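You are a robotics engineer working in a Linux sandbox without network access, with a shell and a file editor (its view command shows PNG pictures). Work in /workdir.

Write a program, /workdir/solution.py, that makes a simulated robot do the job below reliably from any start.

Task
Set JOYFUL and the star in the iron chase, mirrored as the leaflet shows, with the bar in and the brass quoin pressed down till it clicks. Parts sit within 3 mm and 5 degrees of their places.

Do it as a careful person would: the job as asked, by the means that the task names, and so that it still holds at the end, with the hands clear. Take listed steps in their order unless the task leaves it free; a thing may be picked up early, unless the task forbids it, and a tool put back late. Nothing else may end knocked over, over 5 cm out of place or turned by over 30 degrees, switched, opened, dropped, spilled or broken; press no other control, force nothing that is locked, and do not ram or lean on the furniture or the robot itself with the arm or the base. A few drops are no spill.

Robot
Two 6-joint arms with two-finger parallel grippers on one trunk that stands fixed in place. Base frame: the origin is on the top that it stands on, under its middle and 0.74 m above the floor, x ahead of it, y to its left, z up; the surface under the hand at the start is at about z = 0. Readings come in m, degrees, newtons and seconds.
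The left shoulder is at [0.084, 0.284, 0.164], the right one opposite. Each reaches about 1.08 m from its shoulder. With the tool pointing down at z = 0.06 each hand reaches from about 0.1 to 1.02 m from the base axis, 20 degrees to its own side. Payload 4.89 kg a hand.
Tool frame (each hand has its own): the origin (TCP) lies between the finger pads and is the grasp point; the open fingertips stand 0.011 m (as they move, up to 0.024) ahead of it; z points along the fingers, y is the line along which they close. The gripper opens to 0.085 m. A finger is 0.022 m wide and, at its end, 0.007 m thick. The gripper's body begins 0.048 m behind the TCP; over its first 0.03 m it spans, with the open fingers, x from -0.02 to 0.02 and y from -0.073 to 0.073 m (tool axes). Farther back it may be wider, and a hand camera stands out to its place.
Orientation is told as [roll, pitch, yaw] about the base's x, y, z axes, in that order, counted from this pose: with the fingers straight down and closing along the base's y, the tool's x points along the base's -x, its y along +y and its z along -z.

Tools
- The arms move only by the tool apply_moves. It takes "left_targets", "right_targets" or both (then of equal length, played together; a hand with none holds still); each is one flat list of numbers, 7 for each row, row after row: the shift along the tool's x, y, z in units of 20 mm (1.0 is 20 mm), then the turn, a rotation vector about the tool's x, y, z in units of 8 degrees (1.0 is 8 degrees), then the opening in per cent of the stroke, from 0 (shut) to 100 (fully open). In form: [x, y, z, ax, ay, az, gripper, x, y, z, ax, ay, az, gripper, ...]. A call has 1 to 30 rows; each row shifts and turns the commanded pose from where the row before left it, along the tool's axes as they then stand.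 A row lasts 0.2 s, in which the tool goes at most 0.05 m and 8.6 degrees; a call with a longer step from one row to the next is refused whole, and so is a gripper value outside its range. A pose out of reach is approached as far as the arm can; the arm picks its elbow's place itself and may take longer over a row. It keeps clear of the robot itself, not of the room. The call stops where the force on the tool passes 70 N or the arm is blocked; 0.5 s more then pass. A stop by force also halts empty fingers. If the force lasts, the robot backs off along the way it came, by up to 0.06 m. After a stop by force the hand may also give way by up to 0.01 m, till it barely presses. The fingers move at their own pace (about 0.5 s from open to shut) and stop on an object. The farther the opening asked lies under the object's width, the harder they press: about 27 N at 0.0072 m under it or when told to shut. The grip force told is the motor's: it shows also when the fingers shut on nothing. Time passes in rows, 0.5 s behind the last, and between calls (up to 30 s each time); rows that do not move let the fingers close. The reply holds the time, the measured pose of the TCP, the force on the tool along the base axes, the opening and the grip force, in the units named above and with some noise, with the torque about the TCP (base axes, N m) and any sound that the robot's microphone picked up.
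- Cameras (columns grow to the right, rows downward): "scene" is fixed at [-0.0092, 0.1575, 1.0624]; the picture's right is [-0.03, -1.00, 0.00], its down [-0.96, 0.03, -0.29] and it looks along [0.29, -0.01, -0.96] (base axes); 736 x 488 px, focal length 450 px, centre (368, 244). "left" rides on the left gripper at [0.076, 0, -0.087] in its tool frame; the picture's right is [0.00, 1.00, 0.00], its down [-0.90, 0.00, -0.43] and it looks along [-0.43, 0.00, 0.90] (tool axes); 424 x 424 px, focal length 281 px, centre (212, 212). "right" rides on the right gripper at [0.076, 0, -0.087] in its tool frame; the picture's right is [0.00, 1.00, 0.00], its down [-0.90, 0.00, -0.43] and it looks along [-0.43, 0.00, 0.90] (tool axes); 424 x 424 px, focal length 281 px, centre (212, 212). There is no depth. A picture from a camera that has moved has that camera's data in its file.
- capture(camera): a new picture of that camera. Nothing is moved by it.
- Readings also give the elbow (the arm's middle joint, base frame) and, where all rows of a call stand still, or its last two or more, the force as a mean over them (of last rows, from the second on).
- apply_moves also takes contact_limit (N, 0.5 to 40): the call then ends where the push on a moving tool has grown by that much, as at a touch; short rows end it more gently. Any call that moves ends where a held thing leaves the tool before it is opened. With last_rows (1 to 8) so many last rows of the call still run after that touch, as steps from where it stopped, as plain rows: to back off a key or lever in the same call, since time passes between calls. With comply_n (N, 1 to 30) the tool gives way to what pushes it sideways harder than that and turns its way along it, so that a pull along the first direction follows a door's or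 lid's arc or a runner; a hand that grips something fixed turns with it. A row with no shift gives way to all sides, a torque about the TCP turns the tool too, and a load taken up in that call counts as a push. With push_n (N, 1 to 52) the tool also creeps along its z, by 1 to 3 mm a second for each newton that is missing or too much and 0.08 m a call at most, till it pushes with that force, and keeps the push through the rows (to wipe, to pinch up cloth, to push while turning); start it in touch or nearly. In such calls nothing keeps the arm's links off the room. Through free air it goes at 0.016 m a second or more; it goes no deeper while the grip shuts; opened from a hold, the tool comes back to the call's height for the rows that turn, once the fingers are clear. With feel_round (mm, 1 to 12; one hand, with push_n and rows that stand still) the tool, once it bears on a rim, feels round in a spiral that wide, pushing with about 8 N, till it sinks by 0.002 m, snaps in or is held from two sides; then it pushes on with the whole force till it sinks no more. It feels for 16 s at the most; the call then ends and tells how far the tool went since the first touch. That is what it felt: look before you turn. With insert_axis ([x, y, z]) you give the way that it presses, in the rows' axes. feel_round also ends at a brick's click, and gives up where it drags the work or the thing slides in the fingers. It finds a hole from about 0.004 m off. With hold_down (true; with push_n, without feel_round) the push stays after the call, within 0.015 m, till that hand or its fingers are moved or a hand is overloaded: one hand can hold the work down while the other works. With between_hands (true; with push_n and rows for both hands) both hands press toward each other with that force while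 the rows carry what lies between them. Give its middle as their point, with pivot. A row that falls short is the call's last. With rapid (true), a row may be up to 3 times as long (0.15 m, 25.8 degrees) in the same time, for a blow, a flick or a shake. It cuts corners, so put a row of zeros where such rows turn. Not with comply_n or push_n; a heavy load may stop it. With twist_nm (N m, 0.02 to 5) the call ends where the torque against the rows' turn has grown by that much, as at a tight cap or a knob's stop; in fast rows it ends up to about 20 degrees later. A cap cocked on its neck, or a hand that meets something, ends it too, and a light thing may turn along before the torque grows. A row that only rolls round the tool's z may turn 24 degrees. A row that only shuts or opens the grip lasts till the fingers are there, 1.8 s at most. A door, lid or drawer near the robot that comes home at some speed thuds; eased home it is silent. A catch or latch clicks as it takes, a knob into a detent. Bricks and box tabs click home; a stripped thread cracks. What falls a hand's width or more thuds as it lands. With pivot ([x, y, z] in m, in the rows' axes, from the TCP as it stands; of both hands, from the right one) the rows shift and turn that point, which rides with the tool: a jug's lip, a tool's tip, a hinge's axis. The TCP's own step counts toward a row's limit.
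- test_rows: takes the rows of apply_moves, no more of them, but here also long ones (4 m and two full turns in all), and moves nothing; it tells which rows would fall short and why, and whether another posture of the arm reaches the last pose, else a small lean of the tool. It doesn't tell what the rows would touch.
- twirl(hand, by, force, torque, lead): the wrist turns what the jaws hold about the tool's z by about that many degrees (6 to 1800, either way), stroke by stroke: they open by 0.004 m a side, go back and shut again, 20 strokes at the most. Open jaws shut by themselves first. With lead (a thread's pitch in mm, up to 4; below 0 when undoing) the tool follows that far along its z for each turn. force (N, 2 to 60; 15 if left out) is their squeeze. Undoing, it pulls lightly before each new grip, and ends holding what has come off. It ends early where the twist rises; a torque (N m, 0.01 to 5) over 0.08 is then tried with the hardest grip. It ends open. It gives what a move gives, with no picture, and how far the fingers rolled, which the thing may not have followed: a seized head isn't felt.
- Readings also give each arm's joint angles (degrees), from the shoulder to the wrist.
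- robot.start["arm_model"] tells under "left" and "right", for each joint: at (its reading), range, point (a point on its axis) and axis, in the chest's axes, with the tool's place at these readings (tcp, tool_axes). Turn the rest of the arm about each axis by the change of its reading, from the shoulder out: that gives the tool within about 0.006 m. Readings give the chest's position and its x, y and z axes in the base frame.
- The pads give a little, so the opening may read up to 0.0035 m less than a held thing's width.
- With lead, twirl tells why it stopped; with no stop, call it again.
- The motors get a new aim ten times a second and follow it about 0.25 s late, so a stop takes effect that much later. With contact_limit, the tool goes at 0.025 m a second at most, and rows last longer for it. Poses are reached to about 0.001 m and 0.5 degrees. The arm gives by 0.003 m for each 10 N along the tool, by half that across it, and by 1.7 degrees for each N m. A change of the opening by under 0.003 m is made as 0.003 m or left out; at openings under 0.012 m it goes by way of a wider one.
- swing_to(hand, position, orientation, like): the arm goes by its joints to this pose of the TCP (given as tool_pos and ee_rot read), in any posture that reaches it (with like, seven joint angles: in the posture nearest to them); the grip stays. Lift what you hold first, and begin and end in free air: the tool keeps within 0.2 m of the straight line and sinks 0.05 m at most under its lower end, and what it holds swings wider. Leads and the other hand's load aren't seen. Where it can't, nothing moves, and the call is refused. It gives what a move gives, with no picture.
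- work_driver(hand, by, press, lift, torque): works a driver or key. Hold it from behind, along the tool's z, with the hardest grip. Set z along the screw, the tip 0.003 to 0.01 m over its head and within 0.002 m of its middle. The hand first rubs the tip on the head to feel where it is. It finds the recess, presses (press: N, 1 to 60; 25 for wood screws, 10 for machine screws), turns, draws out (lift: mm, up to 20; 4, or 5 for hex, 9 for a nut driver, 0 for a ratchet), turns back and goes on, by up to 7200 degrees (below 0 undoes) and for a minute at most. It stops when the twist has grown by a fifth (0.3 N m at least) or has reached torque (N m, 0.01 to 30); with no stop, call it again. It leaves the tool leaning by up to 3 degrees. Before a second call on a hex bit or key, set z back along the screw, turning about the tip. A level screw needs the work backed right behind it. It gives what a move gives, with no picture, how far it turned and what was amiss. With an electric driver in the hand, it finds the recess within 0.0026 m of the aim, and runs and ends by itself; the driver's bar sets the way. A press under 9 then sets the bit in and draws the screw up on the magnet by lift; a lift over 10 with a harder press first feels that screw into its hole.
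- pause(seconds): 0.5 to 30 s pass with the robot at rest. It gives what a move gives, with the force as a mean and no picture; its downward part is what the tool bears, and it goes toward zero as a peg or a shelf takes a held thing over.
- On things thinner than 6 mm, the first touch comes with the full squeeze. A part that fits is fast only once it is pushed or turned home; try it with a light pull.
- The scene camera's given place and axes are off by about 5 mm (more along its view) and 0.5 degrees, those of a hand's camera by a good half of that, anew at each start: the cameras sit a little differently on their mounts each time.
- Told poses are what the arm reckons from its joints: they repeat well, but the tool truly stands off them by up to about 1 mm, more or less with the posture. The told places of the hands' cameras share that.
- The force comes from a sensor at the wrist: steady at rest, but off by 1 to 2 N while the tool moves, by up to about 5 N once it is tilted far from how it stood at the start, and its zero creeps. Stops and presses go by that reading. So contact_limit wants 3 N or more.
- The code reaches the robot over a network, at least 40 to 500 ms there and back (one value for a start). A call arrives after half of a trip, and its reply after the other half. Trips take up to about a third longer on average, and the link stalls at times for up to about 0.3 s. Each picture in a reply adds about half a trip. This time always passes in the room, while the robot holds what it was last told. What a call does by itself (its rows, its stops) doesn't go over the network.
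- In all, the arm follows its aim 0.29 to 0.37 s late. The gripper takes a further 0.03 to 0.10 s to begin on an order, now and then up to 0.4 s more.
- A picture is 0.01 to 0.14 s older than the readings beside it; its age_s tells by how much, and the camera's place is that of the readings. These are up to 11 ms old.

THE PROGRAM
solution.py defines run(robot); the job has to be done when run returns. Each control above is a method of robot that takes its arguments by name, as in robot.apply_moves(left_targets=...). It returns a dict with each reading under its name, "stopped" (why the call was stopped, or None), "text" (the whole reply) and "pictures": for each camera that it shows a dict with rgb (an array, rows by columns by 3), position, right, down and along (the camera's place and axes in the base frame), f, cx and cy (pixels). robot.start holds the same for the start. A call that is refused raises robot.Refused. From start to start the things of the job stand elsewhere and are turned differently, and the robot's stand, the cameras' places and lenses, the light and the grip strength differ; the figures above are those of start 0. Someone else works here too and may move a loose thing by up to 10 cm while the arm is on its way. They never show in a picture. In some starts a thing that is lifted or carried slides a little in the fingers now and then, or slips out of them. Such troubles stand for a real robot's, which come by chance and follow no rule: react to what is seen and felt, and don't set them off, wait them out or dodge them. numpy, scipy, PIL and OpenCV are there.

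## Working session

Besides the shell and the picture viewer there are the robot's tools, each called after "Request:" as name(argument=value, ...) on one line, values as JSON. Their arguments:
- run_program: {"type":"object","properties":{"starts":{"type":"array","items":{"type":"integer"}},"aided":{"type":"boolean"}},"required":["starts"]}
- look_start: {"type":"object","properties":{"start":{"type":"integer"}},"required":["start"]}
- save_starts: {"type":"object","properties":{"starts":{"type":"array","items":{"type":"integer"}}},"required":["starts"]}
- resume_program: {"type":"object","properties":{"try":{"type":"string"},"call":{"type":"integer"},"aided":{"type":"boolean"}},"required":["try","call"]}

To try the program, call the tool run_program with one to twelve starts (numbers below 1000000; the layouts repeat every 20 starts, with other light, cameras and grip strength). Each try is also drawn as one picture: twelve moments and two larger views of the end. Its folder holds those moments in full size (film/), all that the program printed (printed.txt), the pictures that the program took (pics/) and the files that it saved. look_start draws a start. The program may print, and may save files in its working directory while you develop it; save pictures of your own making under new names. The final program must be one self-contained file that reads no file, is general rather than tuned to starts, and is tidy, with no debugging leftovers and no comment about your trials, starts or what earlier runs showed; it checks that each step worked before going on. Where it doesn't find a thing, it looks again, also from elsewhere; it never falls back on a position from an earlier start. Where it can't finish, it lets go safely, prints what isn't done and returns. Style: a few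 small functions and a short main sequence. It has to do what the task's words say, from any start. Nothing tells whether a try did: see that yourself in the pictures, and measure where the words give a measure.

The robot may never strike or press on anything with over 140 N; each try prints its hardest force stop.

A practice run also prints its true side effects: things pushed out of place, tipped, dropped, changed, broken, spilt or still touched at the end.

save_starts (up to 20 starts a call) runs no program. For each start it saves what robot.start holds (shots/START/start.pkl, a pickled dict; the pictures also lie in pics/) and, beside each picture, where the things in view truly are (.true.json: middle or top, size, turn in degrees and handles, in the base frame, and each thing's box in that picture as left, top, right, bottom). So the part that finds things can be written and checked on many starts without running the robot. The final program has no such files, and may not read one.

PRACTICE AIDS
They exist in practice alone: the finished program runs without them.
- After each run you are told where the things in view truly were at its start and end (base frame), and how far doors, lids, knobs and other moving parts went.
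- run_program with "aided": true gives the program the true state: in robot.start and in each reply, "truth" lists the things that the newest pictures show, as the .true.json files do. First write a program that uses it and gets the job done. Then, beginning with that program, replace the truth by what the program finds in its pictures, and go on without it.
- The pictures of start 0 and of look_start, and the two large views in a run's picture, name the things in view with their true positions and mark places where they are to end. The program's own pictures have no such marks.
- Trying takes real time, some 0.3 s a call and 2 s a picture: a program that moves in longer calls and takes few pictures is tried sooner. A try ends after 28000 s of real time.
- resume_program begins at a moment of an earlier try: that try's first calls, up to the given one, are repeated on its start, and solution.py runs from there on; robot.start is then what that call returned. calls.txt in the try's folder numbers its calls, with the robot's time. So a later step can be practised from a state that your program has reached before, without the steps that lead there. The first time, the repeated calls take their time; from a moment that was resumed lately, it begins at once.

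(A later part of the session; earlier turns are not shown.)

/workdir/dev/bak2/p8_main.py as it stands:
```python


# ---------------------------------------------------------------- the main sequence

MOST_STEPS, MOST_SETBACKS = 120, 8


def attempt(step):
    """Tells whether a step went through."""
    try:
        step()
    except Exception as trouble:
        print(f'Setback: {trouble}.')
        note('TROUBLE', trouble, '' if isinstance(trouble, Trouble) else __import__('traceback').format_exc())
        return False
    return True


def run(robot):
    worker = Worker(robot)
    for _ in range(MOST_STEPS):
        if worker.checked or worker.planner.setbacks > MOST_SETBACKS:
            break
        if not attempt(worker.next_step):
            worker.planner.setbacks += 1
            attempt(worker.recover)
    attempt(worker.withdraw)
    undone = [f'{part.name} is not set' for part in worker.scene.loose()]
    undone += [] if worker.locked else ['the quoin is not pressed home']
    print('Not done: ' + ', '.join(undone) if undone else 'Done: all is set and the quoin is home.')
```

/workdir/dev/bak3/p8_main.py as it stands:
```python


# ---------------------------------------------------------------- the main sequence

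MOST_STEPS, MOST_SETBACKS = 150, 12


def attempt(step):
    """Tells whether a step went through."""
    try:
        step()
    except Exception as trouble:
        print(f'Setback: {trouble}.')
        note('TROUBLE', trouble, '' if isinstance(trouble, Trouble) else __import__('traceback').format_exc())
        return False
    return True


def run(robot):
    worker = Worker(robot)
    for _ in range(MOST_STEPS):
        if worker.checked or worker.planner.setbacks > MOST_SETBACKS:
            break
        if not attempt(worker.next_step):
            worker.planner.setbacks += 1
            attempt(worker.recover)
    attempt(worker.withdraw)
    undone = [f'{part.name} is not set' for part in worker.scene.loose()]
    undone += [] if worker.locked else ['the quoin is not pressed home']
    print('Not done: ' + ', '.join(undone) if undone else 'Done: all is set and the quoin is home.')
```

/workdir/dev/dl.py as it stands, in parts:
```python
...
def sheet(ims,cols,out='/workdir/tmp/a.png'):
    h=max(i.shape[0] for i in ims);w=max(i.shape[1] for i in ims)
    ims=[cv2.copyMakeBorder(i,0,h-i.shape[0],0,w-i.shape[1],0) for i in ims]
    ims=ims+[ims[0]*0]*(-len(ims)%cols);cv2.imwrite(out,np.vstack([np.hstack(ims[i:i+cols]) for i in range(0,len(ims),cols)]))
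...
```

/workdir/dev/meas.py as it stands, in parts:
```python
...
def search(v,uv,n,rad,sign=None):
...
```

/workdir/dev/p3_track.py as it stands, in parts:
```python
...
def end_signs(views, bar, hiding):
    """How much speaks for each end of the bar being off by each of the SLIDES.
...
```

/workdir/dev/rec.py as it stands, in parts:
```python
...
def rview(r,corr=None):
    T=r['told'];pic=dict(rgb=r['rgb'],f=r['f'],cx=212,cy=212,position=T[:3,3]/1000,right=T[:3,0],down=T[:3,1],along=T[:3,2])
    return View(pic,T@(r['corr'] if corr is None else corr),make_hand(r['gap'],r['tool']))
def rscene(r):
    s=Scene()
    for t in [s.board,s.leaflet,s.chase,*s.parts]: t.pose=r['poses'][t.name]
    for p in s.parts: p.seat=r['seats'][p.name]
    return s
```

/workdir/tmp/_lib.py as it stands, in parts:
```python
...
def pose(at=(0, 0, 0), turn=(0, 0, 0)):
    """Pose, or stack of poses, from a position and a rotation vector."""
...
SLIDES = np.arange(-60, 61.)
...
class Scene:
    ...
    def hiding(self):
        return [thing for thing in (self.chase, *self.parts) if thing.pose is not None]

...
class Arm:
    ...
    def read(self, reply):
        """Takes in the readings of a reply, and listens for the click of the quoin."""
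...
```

```bash
cd /workdir/dev; cat p7_work.py p8_main.py
```

```text
# ---------------------------------------------------------------- the work

# Points across the table that are looked at in turn while the board is not in sight.
SCAN_POINTS = np.array([(300, 0, 0), (300, -250, 0), (300, 250, 0)])
# Where the tool stands over the chase, with yaw and pitch, while its camera is measured.
MOUNT_VIEWS = [((0, 45, 90), -90, 0), ((40, -20, 70), 0, 20), ((0, 45, 90), 0, 0),
               ((0, -45, 90), 90, 0), ((10, 0, 110), 45, 10), ((10, 0, 110), -45, 10)]


def note(*args):
    pass


class Worker:
    """Both arms at work on a scene. One of them moves while the other is parked."""

    def __init__(self, robot):
        self.robot, self.scene = robot, Scene()
        self.planner = Planner(self.scene)
        self.arms = [Arm(robot, side) for side in ('right', 'left')]
        self.held, self.hold, self.views, self.surveys = None, None, [], 0
        self.closed_up, self.locked, self.checked = set(), False, False

    @property
    def arm(self):
        return self.arms[0]

    # ------------------------------------------------------------ moving

    def try_travel(self, goal):
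        """Goes to a pose if there is a free way within reach."""
        gap = self.arm.gap if self.held else self.arm.opening
        way = self.planner.way(self.arm, self.arm.aim, goal, gap, self.held, self.hold)
        if way is None or not self.arm.reaches(way):
            note('no way', self.arm.side, goal[:3, 3], way is None)
            return False
        if not self.arm.play(way + [goal] * 2):
            raise Trouble(f'the {self.arm.side} arm was stopped: {self.arm.reply["stopped"]}')
        return True

    def travel(self, goal):
        if not self.try_travel(goal):
            raise Trouble(f'the {self.arm.side} arm finds no free way')

    def use(self, arm):
        """Makes an arm the working one, once the other is parked."""
        if arm is not self.arm:
            self.travel(self.arm.parking)
            self.arms.reverse()

    # ------------------------------------------------------------ looking

    def look_down(self, point):
        """A view from high over this point of the table, or None where the arm cannot get there."""
        for back, height in ((0, 385), (40, 370), (90, 340)):
            tool = pointing((0, 0, 0), 0, 25)
            tool = shifted(tool, np.add(point, (-back, 0, height)) - (tool @ self.arm.mount)[:3, 3])
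            if self.planner.room(self.arm, tool, [OPEN]) > 3 and self.try_travel(tool):
                return self.arm.look()
        return None

    def find_workplace(self):
        """Raises both arms and finds board, leaflet and chase, scanning the table if need be."""
        scene, scan = self.scene, cycle(SCAN_POINTS)
        for arm in self.arms:
            if not (arm.move(raised(arm.aim, 400)) and arm.move(arm.parking)):
                raise Trouble(f'the {arm.side} arm cannot be raised')
        picture = self.robot.capture(camera='scene')['pictures']['scene']
        middle = mat_middle(View(picture, camera_pose(picture)))
        for arm, ahead in product(self.arms[:], (110, 100, 110, 80, 130, 60)):
            self.use(arm)
            view = self.look_down((next(scan) if middle is None else middle) + ahead * X)
            if view:
                if scene.find_board(view) and scene.find_leaflet(view) and scene.find_chase(view):
                    return
                middle = mat_middle(view)
        raise Trouble('board, leaflet and chase are not all to be seen')

    def measure_camera(self, arm):
        """Finds how the camera sits on a hand, by looking at the chase from several sides."""
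        self.use(arm)
        chase, views = self.scene.chase, []
        for at, yaw, pitch in MOUNT_VIEWS:
            if len(views) < 4 and self.try_travel(pointing(chase.pose[:3, 3] + at, yaw, pitch)):
                views.append(arm.look())
        mount, quality = fit_mount(views, chase, arm.mount) if len(views) > 2 else (None, 0)
        note('mount', arm.side, quality, chase.pose[:3, 3], heading(chase.pose))
        if quality < 0.75:
            self.scene.chase.pose = None
            raise Trouble(f'the {arm.side} camera could not be measured')
        arm.mount, arm.measured = mount, True
        chase.pose[2, 3] = BOARD[2] + PLATE

    def survey(self):
        """Looks over the whole board from above, with the other arm too if need be."""
        scene, views, self.views = self.scene, self.views, []
        scene.forget_loose()
        for arm in self.arms[:]:
            self.use(arm)
            arm.grip(OPEN)
            self.surveys += 1
            ahead = (110, 60, 10)[self.surveys % 3 - 1]
            points = scene.board.pose[:3, 3] + [(ahead, y * arm.outward, 0) for y in (170, 0, -170)]
            fresh = [view for view in map(self.look_down, points) if view]
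            fresh.sort(key=lambda view: abs(view.eye[1] - scene.board.pose[1, 3]))
            if fresh:
                scene.review(fresh, views)
                if not scene.is_stale():
                    return
            views = fresh + views
        raise Trouble('not all that is needed next is to be seen')

    def measure(self, chase=True):
        """Measures in one picture how the part sits in the fingers, and where the chase is."""
        view, part, scene = self.arm.look(), self.held, self.scene
        part.pose = self.held_pose()
        if chase and not scene.follow_chase([view]):
            raise Trouble('the chase is not where it was')
        fit = fit_in_hand(view, part, scene.hiding())
        note('in hand', part.name, 'fit %.2f' % fit, 'moved', (between(self.arm.tool, part.pose) - self.hold)[:3, 3], turn_of(between(self.arm.tool, part.pose) @ np.linalg.inv(self.hold)))
        if fit < 0.4:
            raise Trouble(f'{part.name} cannot be made out in the fingers')
        self.hold = between(self.arm.tool, part.pose)

    # ------------------------------------------------------------ handling

    def held_pose(self):
        """Where the held part is, provided that it is still between the fingers."""
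        if self.arm.gap < breadth(self.held, self.hold) - 6:
            raise Trouble(f'{self.held.name} has slipped out of the fingers')
        return self.arm.tool @ self.hold

    def tool_for(self, frame):
        return frame @ np.linalg.inv(self.hold)

    def plan(self, part, goals, loose=False):
        """The best transfer of a part to one of the goals that an arm really can make, or None."""
        for arm in self.arms[:]:
            for _, transfer in zip(range(4), self.planner.transfers(arm, part, goals, loose)):
                self.use(arm)
                hold, width, _ = transfer.grasp
                tool, end = (frame @ np.linalg.inv(hold) for frame in (part.pose, transfer.goal))
                there = self.planner.way(arm, arm.aim, backed(tool, APPROACH), transfer.opening)
                over = there and self.planner.way(arm, shifted(tool, HOVER * Z),
                                                  shifted(end, HOVER * Z), width, part, hold)
                if over and arm.reaches(there + [tool] * 3 + over + [end]):
                    return transfer
                note('plan rejected', arm.side, tool[:3, 3], there is None, over is None)
        return None

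    def pick(self, part, transfer):
        """Lifts a part, unless a look from near by shows that the grip has to be planned anew."""
        arm, (hold, width, _) = self.arm, transfer.grasp
        arm.grip(transfer.opening)
        self.travel(backed(part.pose @ np.linalg.inv(hold), APPROACH))
        self.views = [arm.look()]
        before = part.pose
        if not self.scene.confirm(self.views, part):
            raise Trouble(f'{part.name} does not lie where it was seen')
        if part.seat is not None or differ(before, part.pose, 6, 8):
            return False
        self.views, tool = [], part.pose @ np.linalg.inv(hold)
        self.closed_up.discard(part.name)
        note('pick', part.name, 'rolls', rolls_needed(part, part.pose), arm.side, 'hold', hold[:3, 3], 'lean %.0f' % angle(tool[:3, 2], -Z), 'open %.0f' % transfer.opening, 'moved', (part.pose - before)[:3, 3], turn_of(between(before, part.pose)))
        if not (arm.move(backed(tool, 22), 8, 1) and arm.steer(tool, 3, contact_limit=6)):
            raise Trouble(f'the fingers touched something beside {part.name}')
        arm.grip(0)
        note('gap', arm.gap, width)
        self.held, self.hold = part, squared(between(arm.tool, part.pose))
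        if not breadth(part, self.hold) - 4 < arm.gap < width + 1.5:
            self.let_go(transfer.opening)
            raise Trouble(f'the fingers did not close on {part.name}')
        if not arm.move(shifted(arm.aim, HOVER * Z), 8):
            raise Trouble(f'{part.name} did not come up')
        return True

    def let_go(self, opening):
        """Opens the fingers and draws them back."""
        self.held.pose, self.held, self.hold = self.arm.tool @ self.hold, None, None
        self.arm.grip(opening)
        self.arm.move(backed(self.arm.aim, APPROACH), 8, 2)

    def lay(self, part, goal):
        """Puts the held part down on a free spot."""
        self.travel(self.tool_for(shifted(goal, HOVER * Z)))
        self.measure(chase=False)
        self.arm.steer(self.tool_for(shifted(goal, 5 * Z)), contact_limit=5)
        self.arm.steer(self.tool_for(shifted(goal, -1.5 * Z)), 1, contact_limit=4)
        self.let_go(self.arm.gap + 12)
        part.pose = goal

    def entry(self, target, height, wanted, beside=0):
        """The pose at a height over a target in the chase that leaves the held part most room.

        Room beyond the wanted counts no more; that to other parts counts as larger by `beside`.
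        """
        part, scene = self.held, self.scene
        fingers = place(np.linalg.inv(self.hold), hand_skin(round(self.arm.gap))[0])
        points = place(shifted(target, height * Z), np.r_[part.skin, fingers])
        points = place(scene.chase.pose, points[points[:, 2] < BODY + 4])
        others = [other for other in scene.parts if other.seat is not None]

        def badness(shift):
            at = points + rotate(scene.chase.pose, shift)
            room = np.minimum(distance_to([scene.chase], at), distance_to(others, at) + beside)
            return np.log(np.mean(np.exp(-3 * np.minimum(room, wanted)))) + 0.02 * shift @ shift

        best, grid = np.zeros(3), np.array(list(product(range(-2, 3), range(-2, 3), [0])))
        for step in (1.5, 0.5, 0.15):
            best = min(best + step * grid, key=badness)
        return shifted(target, best + height * Z)

    def in_chase(self):
        """Pose of the held part in the frame of the chase."""
        return between(self.scene.chase.pose, self.held_pose())

    def steer_part(self, frame, step=2, **options):
        """Brings the held part to a pose in the chase. Tells whether nothing was in its way."""
        before = self.arm.force[2]
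        free = self.arm.steer(self.tool_for(self.scene.chase.pose @ frame), step, **options)
        note('  steer', frame[:3, 3], 'err', (self.in_chase() - frame)[:3, 3], turn_of(between(frame, self.in_chase())), 'F', self.arm.force)
        return free and self.arm.force[2] - before < 4

    def align(self, frame, within):
        """Brings the foot of the held part over a pose, by tilting where a whole mm is too much."""
        self.steer_part(frame)
        foot = -self.held.half[2] * Z
        for _ in range(5):
            miss = place(self.in_chase(), foot) - place(frame, foot)
            if (np.abs(miss[:2]) <= within).all():
                break
            miss = rotate(self.scene.chase.pose, miss * (np.abs(miss) > (*within, 99)))
            whole = np.round(miss) * (np.abs(miss) > 0.6)
            tilt = np.cross(Z, np.sign(miss) * (np.abs(miss) > 0.2)) / 2 * (not whole.any())
            self.arm.move(nudged(self.arm.aim, np.r_[-whole, tilt]), rest=1)
            note('  align', place(self.in_chase(), foot) - place(frame, foot), whole, tilt, 'F', self.arm.force)

    def sink(self, height, step=1.5):
        """Lowers the held part straight to a height in the chase, unless it meets something."""
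        before, drop = self.arm.force[2], self.in_chase()[2, 3] - height
        self.arm.move(shifted(self.arm.aim, -drop * Z), step, 1, contact_limit=6)
        note('  sink', '%.1f' % height, self.in_chase()[:3, 3], 'F', self.arm.force)
        return self.in_chase()[2, 3] < height + 1.5 and self.arm.force[2] - before < 6

    def enter(self, target):
        """Lowers the held part by sight, first beside the other parts, then within the walls."""
        name, floor = self.held.name, target[2, 3]
        within = {'quoin': (0.6, 0.3), 'bar': (0.7, 0.45)}.get(name, (0.7, 0.7))
        self.measure()
        self.align(shifted(self.entry(target, 14, 3.5), (HOVER - 5 - 14) * Z), (1, 1))
        if not self.sink(floor + 16, 2):
            return False
        for aside in (0 * X, 0.6 * Y, -0.6 * Y, 0.7 * X, -0.7 * X, 1.2 * Y, -1.2 * Y):
            self.measure()
            entry = self.entry(target, 4, 2, beside=name in TYPE)
            self.align(shifted(entry, aside + 10 * Z), within)
            if self.sink(floor + 6, 1) and self.sink(floor + 3):
                return True
        return False

    def insert(self, target):
        """Takes the held part to its place in the chase and lets it go there."""
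        part, arm = self.held, self.arm
        self.travel(self.tool_for(self.scene.chase.pose @ shifted(target, HOVER * Z)))
        if not (self.enter(target) or self.enter(target)):
            raise Trouble(f'{part.name} does not go into its place')
        if part.name in TYPE:
            self.steer_part(shifted(target, 2.5 * Z), 1)
        self.sink(target[2, 3] - 0.5, 0.8)
        self.let_go(arm.gap + (6 if part.name == 'bar' else 10))
        if part.name != 'bar':
            return self.inspect(part)
        part.pose = self.scene.chase.pose @ place_in_chase(part)
        self.close_up(part)

    def inspect(self, part):
        """Checks by a look that a part which was just let go sits in its place."""
        views = [self.arm.look()]
        if not (self.scene.follow_chase(views) and self.scene.check_seat(views, part)):
            self.views = views
            raise Trouble(f'{part.name} does not sit in its place')

    def advance(self, part):
        """Moves a part into the chase, or else to where it can be gripped better."""
        if rolls_needed(part, part.pose) == 0:
            turns = [turn for turn in alike(part) if (part.pose @ turn)[2, 2] > 0]
            part.pose = part.pose @ turns[0]
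            targets = [release_in_chase(part) @ turn for turn in alike(part) if turn[2, 2] > 0]
            transfer = self.plan(part, [self.scene.chase.pose @ target for target in targets])
            if transfer:
                target = between(self.scene.chase.pose, transfer.goal)
                return self.pick(part, transfer) and self.insert(target)
        return self.shift(part)

    def shift(self, part):
        """Moves a part to a free spot, and if it can be done rolls it nearer to face up."""
        rolls = rolls_needed(part, part.pose)
        for left, loose in [(rolls - 1, False), (rolls, False), (rolls, True)][rolls == 0:]:
            if loose and self.planner.setbacks % 3 < 2:
                self.drag(part)
            goals = [goal for goal in self.planner.rests(part, left)
                     if left < rolls or np.linalg.norm((goal - part.pose)[:3, 3]) > 25]
            transfer = self.plan(part, goals, loose)
            if transfer:
                self.planner.setbacks += 0.5 * (left == rolls)
                return self.pick(part, transfer) and self.lay(part, transfer.goal)
        raise Trouble(f'there is no way to grip {part.name}')

    def drag(self, part):
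        """Slides a cramped part into the open with shut fingers on its top, if it can be done."""
        step = self.planner.slide(part)
        top = (*part.pose[:2, 3], place(part.pose, part.skin)[:, 2].max() + tip_ahead(0) + 2)
        tools = [pointing(top, heading(self.scene.chase.pose) + yaw) for yaw in (0, 180, 90, -90)]
        tool = None if step is None else self.stand_over(tools, 0)
        note('drag', part.name, step, tool is not None)
        if tool is None:
            return
        self.arm.steer(tool, 3, contact_limit=6)
        self.arm.push(5)
        for _ in range(6):
            if not self.arm.push(5, step / 6):
                break
        note('dragged', self.arm.tool[:3, 3] - tool[:3, 3], self.arm.force)
        raise Trouble(f'{part.name} had to be drawn into the open')

    def stand_over(self, tools, gap):
        """Brings an empty hand over the first of these poses that has room. Gives that pose."""
        for arm, tool in product(self.arms[:], tools):
            if self.planner.room(arm, tool, [gap]) > 0.5:
                self.use(arm)
                arm.grip(gap)
                if self.try_travel(backed(tool, HOVER)):
                    return tool
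        return None

    def in_the_way(self, part):
        """The set parts that have to be pushed up to the far wall before this one has room."""
        *blocks, bar, quoin = self.scene.parts
        ahead = [bar] if part is quoin else []
        if part is bar:
            ahead = [block for block in blocks if (block.seat - place_in_chase(block))[0, 3] < -0.9]
        return [other for other in ahead if other.name not in self.closed_up]

    def close_up(self, part):
        """Squeezes a block, or bar and row, against the far wall."""
        scene, (x, y, _) = self.scene, place_in_chase(part)[:3, 3]
        near, far = x - part.half[0], INNER_X + WALL
        gap = far - near + 22
        frames = [pointing(((near + far) / 2, y + aside, 9.5 + tip_ahead(gap)), yaw)
                  for aside in (0, 8, -8, 50, -50, 65, -65) for yaw in (90, -90)
                  if abs(aside) < part.half[1]]
        tool = self.stand_over(scene.chase.pose @ frames, gap)
        for other in scene.lying() if tool is None else ():
            if distance_to([other], place(scene.chase.pose, [(far + 10, y, 5)])) < 25:
                return self.shift(other)
        self.closed_up.add(part.name)
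        if tool is None:
            raise Trouble(f'no hand can get to {part.name}')
        arm, frame = self.arm, between(scene.chase.pose, tool)
        if not scene.follow_chase([arm.look()]):
            raise Trouble('the chase is not where it was')
        arm.steer(backed(scene.chase.pose @ frame, 18))
        if not arm.steer(scene.chase.pose @ frame, 2, contact_limit=6):
            raise Trouble(f'the fingers do not get down beside {part.name}')
        for closer in (10, 17, 26):
            arm.grip(gap - closer)
        note('squeeze', part.name, arm.gap, arm.force, arm.reply[arm.side + '_grip_force'])
        squeezed = arm.gap
        arm.grip(gap - 10)
        arm.move(backed(arm.aim, APPROACH), 6, 2)
        if squeezed > far - near + 2.5:
            raise Trouble(f'{part.name} does not close up')
        part.seat = None
        self.inspect(part)

    def press(self, quoin):
        """Presses on the quoin with shut fingers until it clicks."""
        top = place_in_chase(quoin)[:3, 3] + (0, 0, quoin.half[2] + tip_ahead(0))
        frames = [pointing(top + 5 * Z, yaw) for yaw in (0, 180, 90, -90)]
        tool = self.stand_over(self.scene.chase.pose @ frames, 0)
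        if tool is None:
            raise Trouble('no hand can get to the quoin')
        arm = self.arm
        arm.steer(tool, 3, contact_limit=6)
        for force in (20, 35, 50):
            if not arm.clicked and arm.tool[2, 3] < tool[2, 3] + 2:
                arm.push(force)
                note('press', force, arm.tool[2, 3] - tip_ahead(0), arm.force, arm.clicked, arm.reply['stopped'])
        arm.move(backed(arm.aim, APPROACH), 6)
        self.locked = any(arm.clicked for arm in self.arms)
        if not self.locked:
            quoin.seat = None
            raise Trouble('the quoin does not click')

    def recover(self):
        """Gets the hand empty and clear after a trouble, and forgets where the loose parts lie."""
        arm = self.arm
        arm.play([arm.aim])
        if self.held and arm.gap > 8:
            self.put_aside(self.held)
        self.held = self.hold = None
        self.closed_up.discard('bar')
        arm.move(raised(arm.aim, 120), 10)
        self.scene.forget_loose()

    def put_aside(self, part):
        """Puts the held part on a free spot, or where that fails on what is under it."""
        arm, rolls = self.arm, rolls_needed(part, self.arm.tool @ self.hold)
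        arm.move(raised(arm.aim, 90), 8)
        goals = sorted(self.planner.rests(part, rolls), key=lambda goal: np.linalg.norm(
            turn_of(between(arm.tool @ self.hold, goal))))
        for goal in goals[:9]:
            tool = self.tool_for(goal)
            if (self.planner.room(arm, tool, [arm.gap], part) > 0
                    and self.try_travel(shifted(tool, HOVER * Z))):
                break
        arm.move(shifted(arm.aim, -(arm.tool @ self.hold)[2, 3] * Z), 1.5, contact_limit=6)
        self.let_go(arm.gap + 10)

    def withdraw(self):
        """Leaves both hands open and clear of the work."""
        self.recover()
        self.arm.grip(OPEN)
        self.try_travel(self.arm.parking)

    def next_step(self):
        """Does what is due next."""
        scene, loose = self.scene, self.scene.loose()
        unmeasured = [arm for arm in self.arms if not arm.measured]
        strays = [part for part in scene.lying()[1:] if scene.on_chase(part)]
        if scene.chase.pose is None:
            self.find_workplace()
        elif unmeasured:
            self.measure_camera(unmeasured[-1])
        elif self.locked:
            self.checked = True
            self.survey()
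        elif scene.is_stale():
            self.survey()
        elif not loose:
            self.press(scene.parts[-1])
        elif strays:
            self.shift(strays[0])
        elif self.in_the_way(loose[0]):
            self.close_up(self.in_the_way(loose[0])[0])
        else:
            self.advance(loose[0])
        self.planner.setbacks *= len(scene.loose()) >= len(loose)


# ---------------------------------------------------------------- the main sequence

# The count of setbacks begins anew with each part that is set.
MOST_STEPS, MOST_SETBACKS = 150, 12


def attempt(step):
    """Tells whether a step went through."""
    try:
        step()
    except Exception as trouble:
        print(f'Setback: {trouble}.')
        note('TROUBLE', trouble, '' if isinstance(trouble, Trouble) else __import__('traceback').format_exc())
        return False
    return True


def run(robot):
    worker = Worker(robot)
    for _ in range(MOST_STEPS):
        if worker.checked or worker.planner.setbacks > MOST_SETBACKS:
            break
        if not attempt(worker.next_step):
            worker.planner.setbacks += 1
            attempt(worker.recover)
    attempt(worker.withdraw)
    undone = [f'{part.name} is not set' for part in worker.scene.loose()]
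    undone += [] if worker.locked else ['the quoin is not pressed home']
    print('Not done: ' + ', '.join(undone) if undone else 'Done: all is set and the quoin is home.')
```

```bash
cd /workdir/dev; cat x_run.py x_gremlin.py; cat build.sh; cat w10b.py; cat lg.sh; ls
```

```text
def note(*args):
    import time
    with open('log.txt', 'a') as f, np.printoptions(precision=2, suppress=True, linewidth=250):
        print('%4.0f' % (time.time() - T0), *args, file=f)


_run, MOST_SETBACKS = run, 7


def run(robot):
    import time, pickle, traceback
    global T0
    T0 = time.time()
    record, look, init, W = [], Arm.look, Worker.__init__, []

    def spy(arm):
        view, worker = look(arm), W[0]
        s = worker.scene
        record.append(dict(rgb=view.rgb.astype('u1'), told=view.pose, f=view.focal, corr=np.eye(4), tool=arm.tool, gap=arm.gap, side=arm.side,
                           held=worker.held and worker.held.name, hold=worker.hold, tag=traceback.extract_stack()[-2].name,
                           poses={t.name: t.pose for t in [s.board, s.leaflet, s.chase, *s.parts]}, seats={p.name: p.seat for p in s.parts}))
        note('LOOK', len(record) - 1, record[-1]['tag'])
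        return view
    Arm.look = spy
    Worker.__init__ = lambda self, robot: (init(self, robot), W.append(self))[0]
    try:
        _run(robot)
    finally:
        pickle.dump(record, open('record.pkl', 'wb'))


DROP, TURN_BAR = 0.2, 0.5
MOST_SETBACKS = 12
_run2 = run


def run(robot):
    rng = np.random.default_rng(int(robot.start['pictures']['scene']['rgb'].sum()))
    travel, advance, state = Worker.try_travel, Worker.advance, dict(turn='bar' if rng.random() < TURN_BAR else 'quoin', drops=0, safe=False)

    def try_travel(self, goal):
        if self.held and not state['safe'] and state['drops'] < 4 and rng.random() < DROP * (2 if self.held.name in ('bar', 'quoin') else 1):
            arm = self.arm
            way = self.planner.way(arm, arm.aim, goal, arm.gap, self.held, self.hold)
            if way and arm.reaches(way):
                state['drops'] += 1
                way += [goal] * 3
                k = max(1, int(rng.random() ** 0.5 * (len(way) - 2)))
                arm.play(way[:k]); arm.opening = arm.gap + 12; arm.play(way[k:k + 2]); arm.grip(0)
                note('GREMLIN dropped', self.held.name, (arm.tool @ self.hold)[:3, 3], 'chase', self.scene.chase.pose[:3, 3])
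                raise Trouble('gremlin')
        return travel(self, goal)

    def adv(self, part):
        if part.name == state['turn'] and rolls_needed(part, part.pose) == 0:
            state['turn'], state['safe'] = False, True
            try:
                for r in (1, 2)[:1 + (part.name == 'bar')]:
                    tr = self.plan(part, list(self.planner.rests(part, r)))
                    if not (tr and self.pick(part, tr)): break
                    self.lay(part, tr.goal)
                    note('GREMLIN rolled', part.name, r)
            finally:
                state['safe'] = False
            raise Trouble('gremlin')
        return advance(self, part)
    Worker.try_travel, Worker.advance = try_travel, adv
    _run2(robot)
#!/bin/bash
# usage: build.sh [extra files]; joins the pieces into solution.py
cd /workdir; cat dev/p[1-9]_*.py "$@" > solution.py; python -m py_compile solution.py && wc -l solution.py
from w10 import *
E={}
for run,i,kind,rs,T in C:
    v=[rview(r) for r in rs];s=rscene(rs[-1]);bar=s.parts[7];e=[]
    for off in(0,-13,13,-35,35):
        bar.pose=T@pose(off*Y);e.append(between(T,slid_to_ends(v,bar,s.hiding()))[1,3])
    bar.pose=T
    E.setdefault(kind,[]).append((run,i,np.array(e),SLIDES[end_signs(v,bar,s.hiding()).argmax(1)]))
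for k,l in sorted(E.items()):
    a=np.abs([e for _,_,e,_ in l]);print(k,len(l),'over2.5:',(a>2.5).sum(0),'ends',np.bincount([min(6,int(abs(x[3]).max())) for x in l]))
    for run,i,e,f in l:
        if np.abs(e).max()>2.5 or abs(f).max()>2:print('    ',run,i,e.round(),f)
#!/bin/bash
# lg.sh pattern [grep regex]
for d in /workdir/runs/$1; do echo "== $(basename $d)"; grep -E "${2:-.}" $d/log.txt | sed 's/stopped in row [0-9]* ([a-z ]*): /STOP /; s/the force on the tool changed.*//; s/  */ /g; s/\[ /[/g; s/ \]/]/g' | cut -c1-${W:-190}; done
bak
bak2
bak3
build.sh
cal.py
cq.py
dl.py
e1.py
e2.py
e3.py
e4.py
ed.py
final.py
g1.py
g2.py
ih.py
lg.sh
lib0.py
m1.py
m2.py
m3.py
m4.py
m5.py
meas.py
mont.py
p1_geometry.py
p2_shapes.py
p3_track.py
p4_find.py
p5_arm.py
p6_plan.py
p7_work.py
p8_main.py
rec.py
sh.py
sim.py
t1.py
t10.py
t11.py
t12.py
t2.py
t3.py
t4.py
t5.py
t6.py
t7.py
t8.py
t9.py
u1.py
u2.py
u3.py
u4.py
u5.py
u6.py
u7.py
unused.py
v1.py
w1.py
w10.py
w10b.py
w11.py
w2.py
w3.py
w4.py
w5.py
w6.py
w7.py
w8.py
w9.py
x_collect.py
x_exp.py
x_exp_quoin.py
x_gremlin.py
x_resume.py
x_run.py
```

```bash
cd /workdir/dev; cat w10.py rec.py t10.py t12.py w9.py w11.py ed.py x_resume.py; ls ../runs | tail -30; ls ../runs/032_start1007; cat ../runs/032_start1007/printed.txt
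```

```text
from rec import *
import os
if not os.path.exists('/workdir/tmp/barcases.pkl'):
    C=[]
    for d in sorted(glob.glob('/workdir/runs/0[23][0189]_*/record.pkl')):
        run=d.split('/')[-2]
        if run[:3] not in('028','029','030','031'):continue
        R=load(run)
        for i,r in enumerate(R[:-1]):
            n=R[i+1]
            if r['tag']=='measure' and r['held']=='bar' and n['held']=='bar': C.append((run,i,'hand',[r],r['tool']@n['hold']))
            elif r['tag']=='pick' and n['held']=='bar' and n['poses']['bar'] is not None: C.append((run,i,'near',[r],n['poses']['bar']))
            elif r['tag']=='inspect' and r['seats']['bar'] is None and n['seats']['bar'] is not None: C.append((run,i,'seat',[r],n['poses']['bar']))
            elif r['tag']=='look_down' and n['tag']!='look_down' and n['poses']['bar'] is not None and i>3 and R[i-2]['tag']=='look_down':
                C.append((run,i,'far',[dict(x,poses=n['poses']) for x in R[i-2:i+1]],n['poses']['bar']))
        if R[-1]['seats']['bar'] is not None and R[-3]['tag']=='look_down': C.append((run,len(R)-1,'end',R[-3:],R[-1]['poses']['bar']))
    pickle.dump(C,open('/workdir/tmp/barcases.pkl','wb'))
C=pickle.load(open('/workdir/tmp/barcases.pkl','rb'))
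if __name__=='__main__':
  H=list(map(float,sys.argv[1:]));E={}
  for run,i,kind,rs,T in C:
    v=[rview(r) for r in rs];s=rscene(rs[-1]);bar=s.parts[7]
    for hs in H:
        L.HUE_SPREAD=hs;e=[]
        for off in(0,-13,13,-35,35):
            bar.pose=T@pose(off*Y);e.append(between(T,slid_to_ends(v,bar,s.hiding()))[1,3])
        E.setdefault((hs,kind),[]).append((run,i,np.array(e)))
  for k,l in sorted(E.items()):
        a=np.abs([e for *_,e in l]);print(k,len(l),'over2.5:',(a>2.5).sum(0),'median %.1f'%np.median(a))
        if len(H)==1:
            for run,i,e in l:
                if np.abs(e).max()>2.5:print('    ',run,i,e.round())
from dl import *
def load(run): return pickle.load(open(f'/workdir/runs/{run}/record.pkl','rb'))
def rview(r,corr=None):
    T=r['told'];pic=dict(rgb=r['rgb'],f=r['f'],cx=212,cy=212,position=T[:3,3]/1000,right=T[:3,0],down=T[:3,1],along=T[:3,2])
    return View(pic,T@(r['corr'] if corr is None else corr),make_hand(r['gap'],r['tool']))
def rscene(r):
    s=Scene()
    for t in [s.board,s.leaflet,s.chase,*s.parts]: t.pose=r['poses'][t.name]
    for p in s.parts: p.seat=r['seats'][p.name]
    return s
from rec import *
# re-runs the finder on the survey views of recorded runs: t10.py run[:firstlook] ...
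SC={}
L.note=lambda *a:SC.__setitem__(a[1],float(a[2])) if a[0]=='found' else None
for arg in sys.argv[1:]:
    run,_,only=arg.partition(':')
    R=load(run);i=1
    while i<len(R):
        if R[i]['tag']!='look_down' or R[i]['poses']['chase'] is None:i+=1;continue
        j=i
        while j<len(R) and R[j]['tag']=='look_down' and R[j]['side']==R[i]['side'] and j<i+3:j+=1
        s=rscene(R[j-1]);s.forget_loose();V=[rview(r) for r in R[i:j]];V.sort(key=lambda v:abs(v.eye[1]-s.board.pose[1,3]))
        if s.loose() and (not only or str(i) in only.split(',')):
            t0=time.time();lost=s.loose();s.review(V,[])
            lost+=[p for p in s.loose() if p not in lost]
            print(run,i,*['%s:%s'%(p.name,'LOST' if p.pose is None else '%.2f/%.0f/%.0f/z%.0f'%(SC[p.name],heading(p.pose),angle(p.pose[:3,2],Z),p.pose[2,3])) for p in lost],'covered',[p.name for p in s.doubtful],'t %.0f'%(time.time()-t0))
            if only: sheet([draw(v,[p for p in s.parts if p.pose is not None],sc=3)[300:1000,200:1100] for v in V[:2]],2,f'/workdir/tmp/s_{run}_{i}.png')
        i=j
from rec import *
import glob
# re-runs confirm on all recorded pick looks
SC={}
L.note=lambda *a:SC.__setitem__(a[1],float(a[2])) if a[0]=='found' else None
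stat={}
for d in sorted(sum([glob.glob('/workdir/runs/'+a+'/record.pkl') for a in sys.argv[1:]],[])):
    R=pickle.load(open(d,'rb'))
    for i,r in enumerate(R):
        if r['tag']!='pick':continue
        s=rscene(r);v=rview(r)
        if not s.lying():continue
        p=min(s.lying(),key=lambda p:np.linalg.norm(p.pose[:3,3]-(r['tool']@pose(70*Z))[:3,3]));start=p.pose
        ok=s.confirm([v],p)
        turn=ok and np.linalg.norm(turn_of(between(start,p.pose@alike(p))),axis=1).min()
        if not ok or turn>30 or SC[p.name]<.65: print(d.split('/')[-2],i,p.name,'rolls',rolls_needed(p,start),'->',ok and (rolls_needed(p,p.pose),SC[p.name],round(turn)))
        if ok: stat.setdefault(p.name,[]).append(SC[p.name])
for k,v in stat.items():print(k,len(v),np.percentile(v,[0,10,50]))
from rec import *
ims=[]
for a in sys.argv[1:]:
    run,k=a.split(':');r=load(run)[int(k)];v=rview(r);s=rscene(r)
    p=[p for p in s.parts if p.name==r['held']][0];p.pose=r['tool']@r['hold']
    f=fit_in_hand(v,p,s.hiding());print(a,f,between(r['tool'],p.pose)[:3,3],r['hold'][:3,3])
    c=(1272-v.project(p.pose[:3,3])*3).astype(int)
    ims.append(draw(v,[p],sc=3)[max(0,c[1]-220):c[1]+220,c[0]-220:c[0]+220])
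sheet(ims,3)
from w10 import *
ims=[]
for a in sys.argv[1:]:
    run,k=a.split(':');c=[c for c in C if c[0].endswith(run) and c[1]==int(k)][0]
    s=rscene(c[3][-1]);bar=s.parts[7];bar.pose=c[4];r=c[3][len(c[3])//2]
    im=draw(rview(r),[bar],sc=2);ims.append(cv2.resize(im,(560,560),interpolation=cv2.INTER_AREA))
sheet(ims,3)
P1,P2,P3,P4,P5,P6,P7,P8=('/workdir/dev/'+f for f in('p1_geometry.py','p2_shapes.py','p3_track.py','p4_find.py','p5_arm.py','p6_plan.py','p7_work.py','p8_main.py'))
def sub(p,old,new):
    s=open(p).read();assert s.count(old)==1,(p,old,s.count(old));open(p,'w').write(s.replace(old,new))
def cut(p,start,end,new):
    s=open(p).read();assert s.count(start)==1,(p,start,s.count(start));i=s.index(start);j=s.index(end,i) if end else len(s);open(p,'w').write(s[:i]+new+s[j:])


_run3 = run


def run(robot):
    import pickle, glob
    RESUME = {46: ('024_start46', 55), 49: ('024_start49', 49), 25: ('024_start25', 43)}
    name, i = RESUME[WHICH]
    R = pickle.load(open(f'/workdir/runs/{name}/record.pkl', 'rb')); r = R[i]
    first = pickle.load(open(f'/workdir/shots/{int(name.split("start")[1]) % 20}/start.pkl', 'rb'))
    class Fake:
        def __getattr__(self, k): return getattr(robot, k)
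    fake = Fake(); fake.start = first
    init = Worker.__init__

    def restore(w, rob):
        init(w, rob); s = w.scene
        for t in [s.board, s.leaflet, s.chase, *s.parts]: t.pose = r['poses'][t.name]
        for p in s.parts: p.seat = r['seats'][p.name]
        s.leaflet.boxes[0] = [(-2, -215, -20), (150, 215, 300)]
        if w.arm.side != r['side']: w.arms.reverse()
        reply = robot.pause(seconds=0.5)
        for a in w.arms:
            q = [x for x in R[9:] if x['side'] == a.side and x['tag'] != 'measure_camera']
            if q: a.mount, a.measured = between(q[-1]['tool'], q[-1]['told']), True
            else: a.measured = True
            a.read(reply); a.aim = a.tool
        v = [x for x in R if x['tag'] == 'look_down'][0]
        s.find_board(View(dict(rgb=v['rgb'], f=v['f'], cx=212, cy=212), v['told'], make_hand(v['gap'], v['tool'])))
        s.board.pose = r['poses']['board']; w.planner.setbacks = 1
    Worker.__init__ = restore
    _run3(fake)
030_start114
030_start115
030_start116
030_start117
030_start118
030_start123
030_start130
030_start131
031_start200
031_start201
031_start203
031_start206
031_start208
031_start210
031_start211
031_start213
031_start214
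031_start215
031_start217
031_start218
032_start1000
032_start1001
032_start1002
032_start1003
032_start1004
032_start1005
032_start1006
032_start1007
032_start1008
032_start1009
calls.txt
film
film.png
pics
printed.txt
solution.py
Setback: bar cannot be made out in the fingers.
Done: all is set and the quoin is home.
```

```bash
cd /workdir/dev; export OMP_NUM_THREADS=1; cat > w12.py <<'E'
from w10 import *
E={}
for run,i,kind,rs,T in C:
    v=[rview(r) for r in rs];s=rscene(rs[-1]);bar=s.parts[7];e=[]
    for off in(0,-4,4,-7,7,-13,13,-35,35):
        bar.pose=T@pose(off*Y);g=end_signs(v,bar,s.hiding()).sum(0)
        e.append((g.max()-g[abs(SLIDES)<=2].max(),SLIDES[g.argmax()]+off,g.max()))
    E.setdefault(kind,[]).append((run,i,np.array(e)))
np.set_printoptions(precision=2,suppress=True,linewidth=200)
for k,l in sorted(E.items()):
    a=np.array([e for *_,e in l]);print(k,len(l))
    print('  gain pct 0/2/10/50/100 by off');print(np.percentile(a[:,:,0],[0,2,10,50,100],axis=0))
    print('  wrong',(abs(a[:,:,1])>2.5).sum(0),'best sum',np.percentile(a[:,0,2],[0,2,10,50]))
    for run,i,e in l:
        if e[0,0]>0: print('    good case gains',run,i,e[0])
E
python w12.py
```

```text
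end 42
  gain pct 0/2/10/50/100 by off
[[0.   0.49 0.2  2.07 1.94 2.8  2.55 4.12 4.19]
 [0.   0.67 0.24 2.4  2.07 2.8  2.65 4.27 4.21]
 [0.   0.87 0.51 2.67 2.25 2.98 2.99 4.65 4.59]
 [0.   1.33 0.99 3.08 2.8  3.57 3.41 5.18 5.18]
 [0.   2.01 1.8  3.95 3.68 4.48 4.43 6.16 6.11]]
  wrong [0 0 0 0 0 0 0 0 0] best sum [1.61 1.62 1.76 2.09]
far 121
  gain pct 0/2/10/50/100 by off
[[0.   0.02 0.   0.38 0.   0.62 0.06 0.72 0.05]
 [0.   0.22 0.2  0.66 0.69 1.01 0.97 1.14 1.07]
 [0.   0.55 0.53 1.94 1.86 2.39 2.91 2.31 2.93]
 [0.   1.13 1.08 3.05 2.99 4.3  4.42 4.75 4.89]
 [0.23 1.77 1.7  3.84 3.93 5.26 5.63 7.11 5.82]]
  wrong [1 1 1 1 1 1 1 1 1] best sum [0.28 0.36 1.37 2.27]
    good case gains 028_start46 66 [0.23 9.   0.41]
hand 42
  gain pct 0/2/10/50/100 by off
[[0.   0.   0.   0.   0.43 0.32 0.39 0.29 0.25]
 [0.   0.06 0.   0.09 0.43 0.37 0.48 0.36 0.32]
 [0.   0.23 0.15 0.4  0.53 0.61 0.65 0.59 0.5 ]
 [0.   0.59 0.55 0.96 1.05 1.15 1.14 1.02 1.02]
 [0.55 1.19 1.19 1.66 1.94 2.38 2.37 2.17 2.21]]
  wrong [3 3 3 4 3 4 3 8 7] best sum [0.11 0.13 0.26 0.6 ]
    good case gains 028_start52 41 [0.09 4.   0.31]
    good case gains 030_start112 41 [0.55 4.   0.36]
    good case gains 031_start203 54 [0.23 3.   0.65]
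near 52
  gain pct 0/2/10/50/100 by off
[[0.   0.   0.   0.55 0.21 0.78 0.71 0.7  0.73]
 [0.   0.18 0.   0.62 0.51 0.84 0.73 0.76 0.74]
 [0.   0.42 0.37 0.82 0.8  1.03 0.96 0.87 0.86]
 [0.   0.73 0.81 1.18 1.21 1.27 1.29 1.23 1.31]
 [0.   1.93 1.36 2.1  1.65 2.38 1.93 2.71 2.5 ]]
  wrong [0 0 1 0 1 0 1 0 1] best sum [-0.34  0.16  0.48  0.68]
seat 53
  gain pct 0/2/10/50/100 by off
[[0.   0.3  0.12 0.34 0.14 0.35 0.33 0.1  0.33]
 [0.   0.67 0.2  0.35 0.3  0.86 0.59 0.48 0.63]
 [0.   0.9  0.38 0.67 0.72 1.29 0.98 1.12 0.81]
 [0.   1.08 0.59 1.33 1.11 1.71 1.3  1.56 1.02]
 [0.   1.67 0.85 2.22 1.42 2.44 1.63 3.42 1.42]]
  wrong [0 0 0 0 0 0 0 0 1] best sum [0.12 0.23 0.43 0.72]
```

```bash
cd /workdir/dev; export OMP_NUM_THREADS=1; python w11.py 028_start52:41 030_start112:41 031_start203:54; cat dl.py | head -60
```

```text
import sys,glob,pickle,json,time,re
src=''.join(open(f).read() for f in sorted(glob.glob('/workdir/dev/p[1-9]_*.py')))
import os
if open('/workdir/tmp/_lib.py').read()!=src:
    open(f'/workdir/tmp/_lib{os.getpid()}','w').write(src);os.replace(f'/workdir/tmp/_lib{os.getpid()}','/workdir/tmp/_lib.py')
sys.path.insert(0,'/workdir/tmp')
from _lib import *
import _lib
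np.set_printoptions(suppress=True,linewidth=200,precision=2)
def truth(s):
    T={}
    for c in('scene','left','right'):
        for t in json.load(open(f'/workdir/shots/{s%20}/pics/000_{c}.true.json'))['things']:
            n=t['name'];k=n.split()[1].upper() if n.startswith('letter ') else 'star' if 'star' in n else n.split()[-1];T[k]=t
    return T
def mkview(o,corr=np.eye(4)):
    tool=camera_pose(o['pic'])@np.linalg.inv(o['mount'])
    return View(o['pic'],camera_pose(o['pic'])@corr,make_hand(o['gap'],tool))
def draw(view,things,sc=2,boxes=(),crop=None):
    im=cv2.resize(view.rgb[:,:,::-1].astype('u1'),None,fx=sc,fy=sc,interpolation=cv2.INTER_CUBIC)
    for t in things:
        if t.pose is None or not len(t.edges):continue
        P,n,off,w=match_edges(view,t,1.5,[view.hand]+[k for k in things if k.pose is not None and k.name!='hand'])
        for p,o,k in zip(view.project(P),off,w):
            cv2.circle(im,tuple(((p+.5)*sc*8-4).round().astype(int)),8,(0,255,0) if k>.2 and abs(o)<.7 else (0,0,255) if k>.2 else (255,0,255),-1,cv2.LINE_AA,3)
    for t in boxes:
        for b in t.boxes:
            uv=view.project(place(t.pose,corners(b)));h=cv2.convexHull(np.clip((uv+.5)*sc,-9e3,9e3).astype('i4'));cv2.polylines(im,[h],True,(255,255,0),1)
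    if im.shape[0]==im.shape[1]: im=im[::-1,::-1].copy()
    return im
def sheet(ims,cols,out='/workdir/tmp/a.png'):
    h=max(i.shape[0] for i in ims);w=max(i.shape[1] for i in ims)
    ims=[cv2.copyMakeBorder(i,0,h-i.shape[0],0,w-i.shape[1],0) for i in ims]
    ims=ims+[ims[0]*0]*(-len(ims)%cols);cv2.imwrite(out,np.vstack([np.hstack(ims[i:i+cols]) for i in range(0,len(ims),cols)]))
def runview(run,name,corr=np.eye(4),gap=85):
    f=f'/workdir/runs/{run}/pics/{name}';j=json.load(open(f+'.json'));pic=dict(j);pic['rgb']=cv2.imread(f+'.png')[:,:,::-1]
    return pic
import _lib as L
```

View /workdir/tmp/a.png

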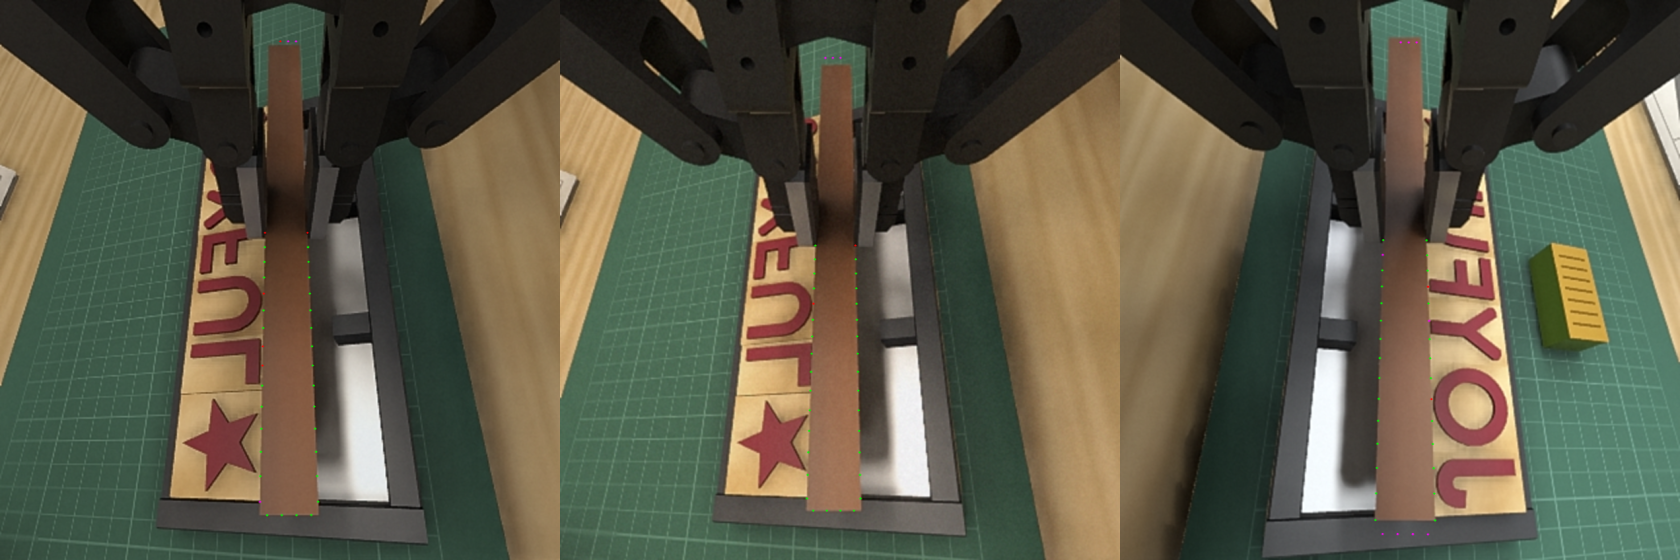

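```bash
cd /workdir/dev; cat > w13.py <<'E'
import glob,re,numpy as np
D={}
for f in sorted(glob.glob('/workdir/runs/0[23][0189]_*/log.txt')):
    if f.split('/')[-2][:3] not in('028','029','030','031'):continue
    L=open(f).read().split('\n');name=None
    for i,l in enumerate(L):
        m=re.search(r'in hand (\w+)',l)
        if m:name=m[1]
        m=re.search(r'sink (\S+) \[(.*?)\] F \[(.*?)\]',l)
        if m and ('LOOK' in L[i+1]) and ('inspect' in L[i+1] or 'close_up' in L[i+1]):
            k='block' if name not in('bar','quoin') else name
            D.setdefault(k,[]).append((float(m[2].split()[2])-float(m[1])-.5,float(m[3].split()[2]),f.split('/')[-2]))
for k,v in D.items():
    a=np.array([x[:2] for x in v]);print(k,len(v),np.percentile(a,[0,5,50,95,100],axis=0).round(1).T.tolist(),[(round(x[0],1),x[2]) for x in v if x[0]>1.2])
E
python w13.py; cd ../runs/032_start1007; wc -l calls.txt; grep -n -i "contact_limit\|capture" calls.txt | tail -50 | cut -c1-200
```

```text
block 293 [[-0.5, -0.2, 0.2, 1.5, 2.2], [-0.7, -0.1, 1.4, 4.1, 6.1]] [(1.3, '028_start46'), (1.5, '028_start46'), (1.2, '028_start51'), (1.3, '028_start53'), (1.2, '028_start54'), (1.7, '029_start100'), (1.7, '029_start100'), (1.8, '029_start101'), (1.6, '029_start105'), (1.4, '029_start106'), (1.2, '029_start106'), (1.6, '029_start107'), (1.5, '029_start109'), (1.9, '030_start110'), (1.3, '030_start111'), (1.5, '030_start115'), (1.2, '030_start115'), (1.2, '030_start117'), (1.3, '030_start130'), (1.3, '030_start131'), (1.6, '031_start200'), (2.2, '031_start201'), (1.6, '031_start201'), (1.3, '031_start206'), (1.4, '031_start208'), (2.2, '031_start208'), (1.3, '031_start210'), (1.5, '031_start210'), (1.9, '031_start215'), (2.2, '031_start218')]
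bar 41 [[-0.5, -0.3, 0.2, 1.2, 2.0], [-1.6, -0.6, 1.7, 4.0, 6.7]] [(1.2, '028_start52'), (2.0, '030_start112'), (1.3, '030_start117')]
quoin 42 [[0.9, 1.0, 1.5, 2.4, 2.5], [-0.4, 0.3, 1.2, 3.6, 4.0]] [(1.3, '028_start25'), (1.3, '028_start46'), (1.4, '028_start49'), (2.5, '028_start51'), (2.3, '028_start52'), (2.4, '029_start101'), (1.4, '029_start103'), (2.1, '029_start104'), (1.7, '029_start105'), (2.3, '029_start106'), (1.6, '029_start107'), (1.3, '029_start109'), (1.4, '030_start110'), (1.4, '030_start111'), (2.4, '030_start112'), (1.5, '030_start113'), (2.2, '030_start114'), (1.4, '030_start115'), (1.2, '030_start116'), (1.6, '030_start117'), (1.9, '030_start118'), (1.4, '030_start123'), (1.4, '030_start130'), (1.9, '030_start131'), (1.6, '031_start200'), (2.5, '031_start201'), (1.2, '031_start203'), (2.3, '031_start206'), (1.5, '031_start208'), (1.4, '031_start210'), (1.6, '031_start211'), (1.3, '031_start214'), (2.2, '031_start215'), (2.1, '031_start217'), (2.4, '031_start218')]
419 calls.txt
72:72 105.7 s capture
76:76 111.3 s capture
85:85 126.2 s capture
91:91 135.2 s capture
99:99 149.0 s capture
103:103 154.8 s capture
112:112 170.3 s capture
118:118 176.7 s capture
126:126 190.2 s capture
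130:130 196.0 s capture
140:140 212.3 s capture
146:146 218.5 s capture
154:154 234.4 s capture
158:158 240.2 s capture
168:168 256.6 s capture
176:176 272.7 s capture
184:184 288.0 s capture
189:189 295.1 s capture
199:199 310.9 s capture
205:205 318.6 s capture
213:213 332.6 s capture
217:217 338.5 s capture
226:226 353.2 s capture
233:233 365.4 s capture
241:241 378.2 s capture
245:245 383.9 s capture
254:254 398.8 s capture
260:260 404.9 s capture
268:268 417.3 s capture
281:281 440.7 s capture
285:285 444.9 s capture
291:291 449.7 s capture
297:297 460.9 s capture
305:305 475.9 s capture
309:309 481.8 s capture
314:314 489.5 s capture
321:321 500.3 s capture
326:326 508.2 s capture
338:338 530.6 s capture
347:347 545.6 s capture
353:353 554.2 s capture
361:361 567.3 s capture
365:365 573.0 s capture
371:371 581.3 s capture
377:377 590.1 s capture
382:382 597.7 s capture
393:393 615.2 s capture
405:405 635.8 s capture
409:409 640.0 s capture
414:414 644.5 s capture
```

```bash
cd /workdir/runs/032_start1007; ls pics | grep png | tail -24; cd /workdir/dev; cat > w14.py <<'E'
from dl import *
fs=sorted(glob.glob('/workdir/runs/032_start1007/pics/*.png'))[-22:-7]
sheet([cv2.putText(cv2.imread(f)[::-1,::-1].copy(),f.split('/')[-1],(5,20),0,.6,(255,255,255),2) for f in fs],5)
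E
python w14.py
```

```text
294_left.png
301_left.png
309_left.png
323_left.png
327_left.png
333_left.png
340_left.png
348_left.png
353_left.png
358_left.png
365_left.png
371_left.png
383_left.png
393_left.png
399_left.png
408_left.png
412_left.png
418_left.png
424_left.png
430_left.png
441_left.png
454_left.png
458_left.png
463_left.png
```

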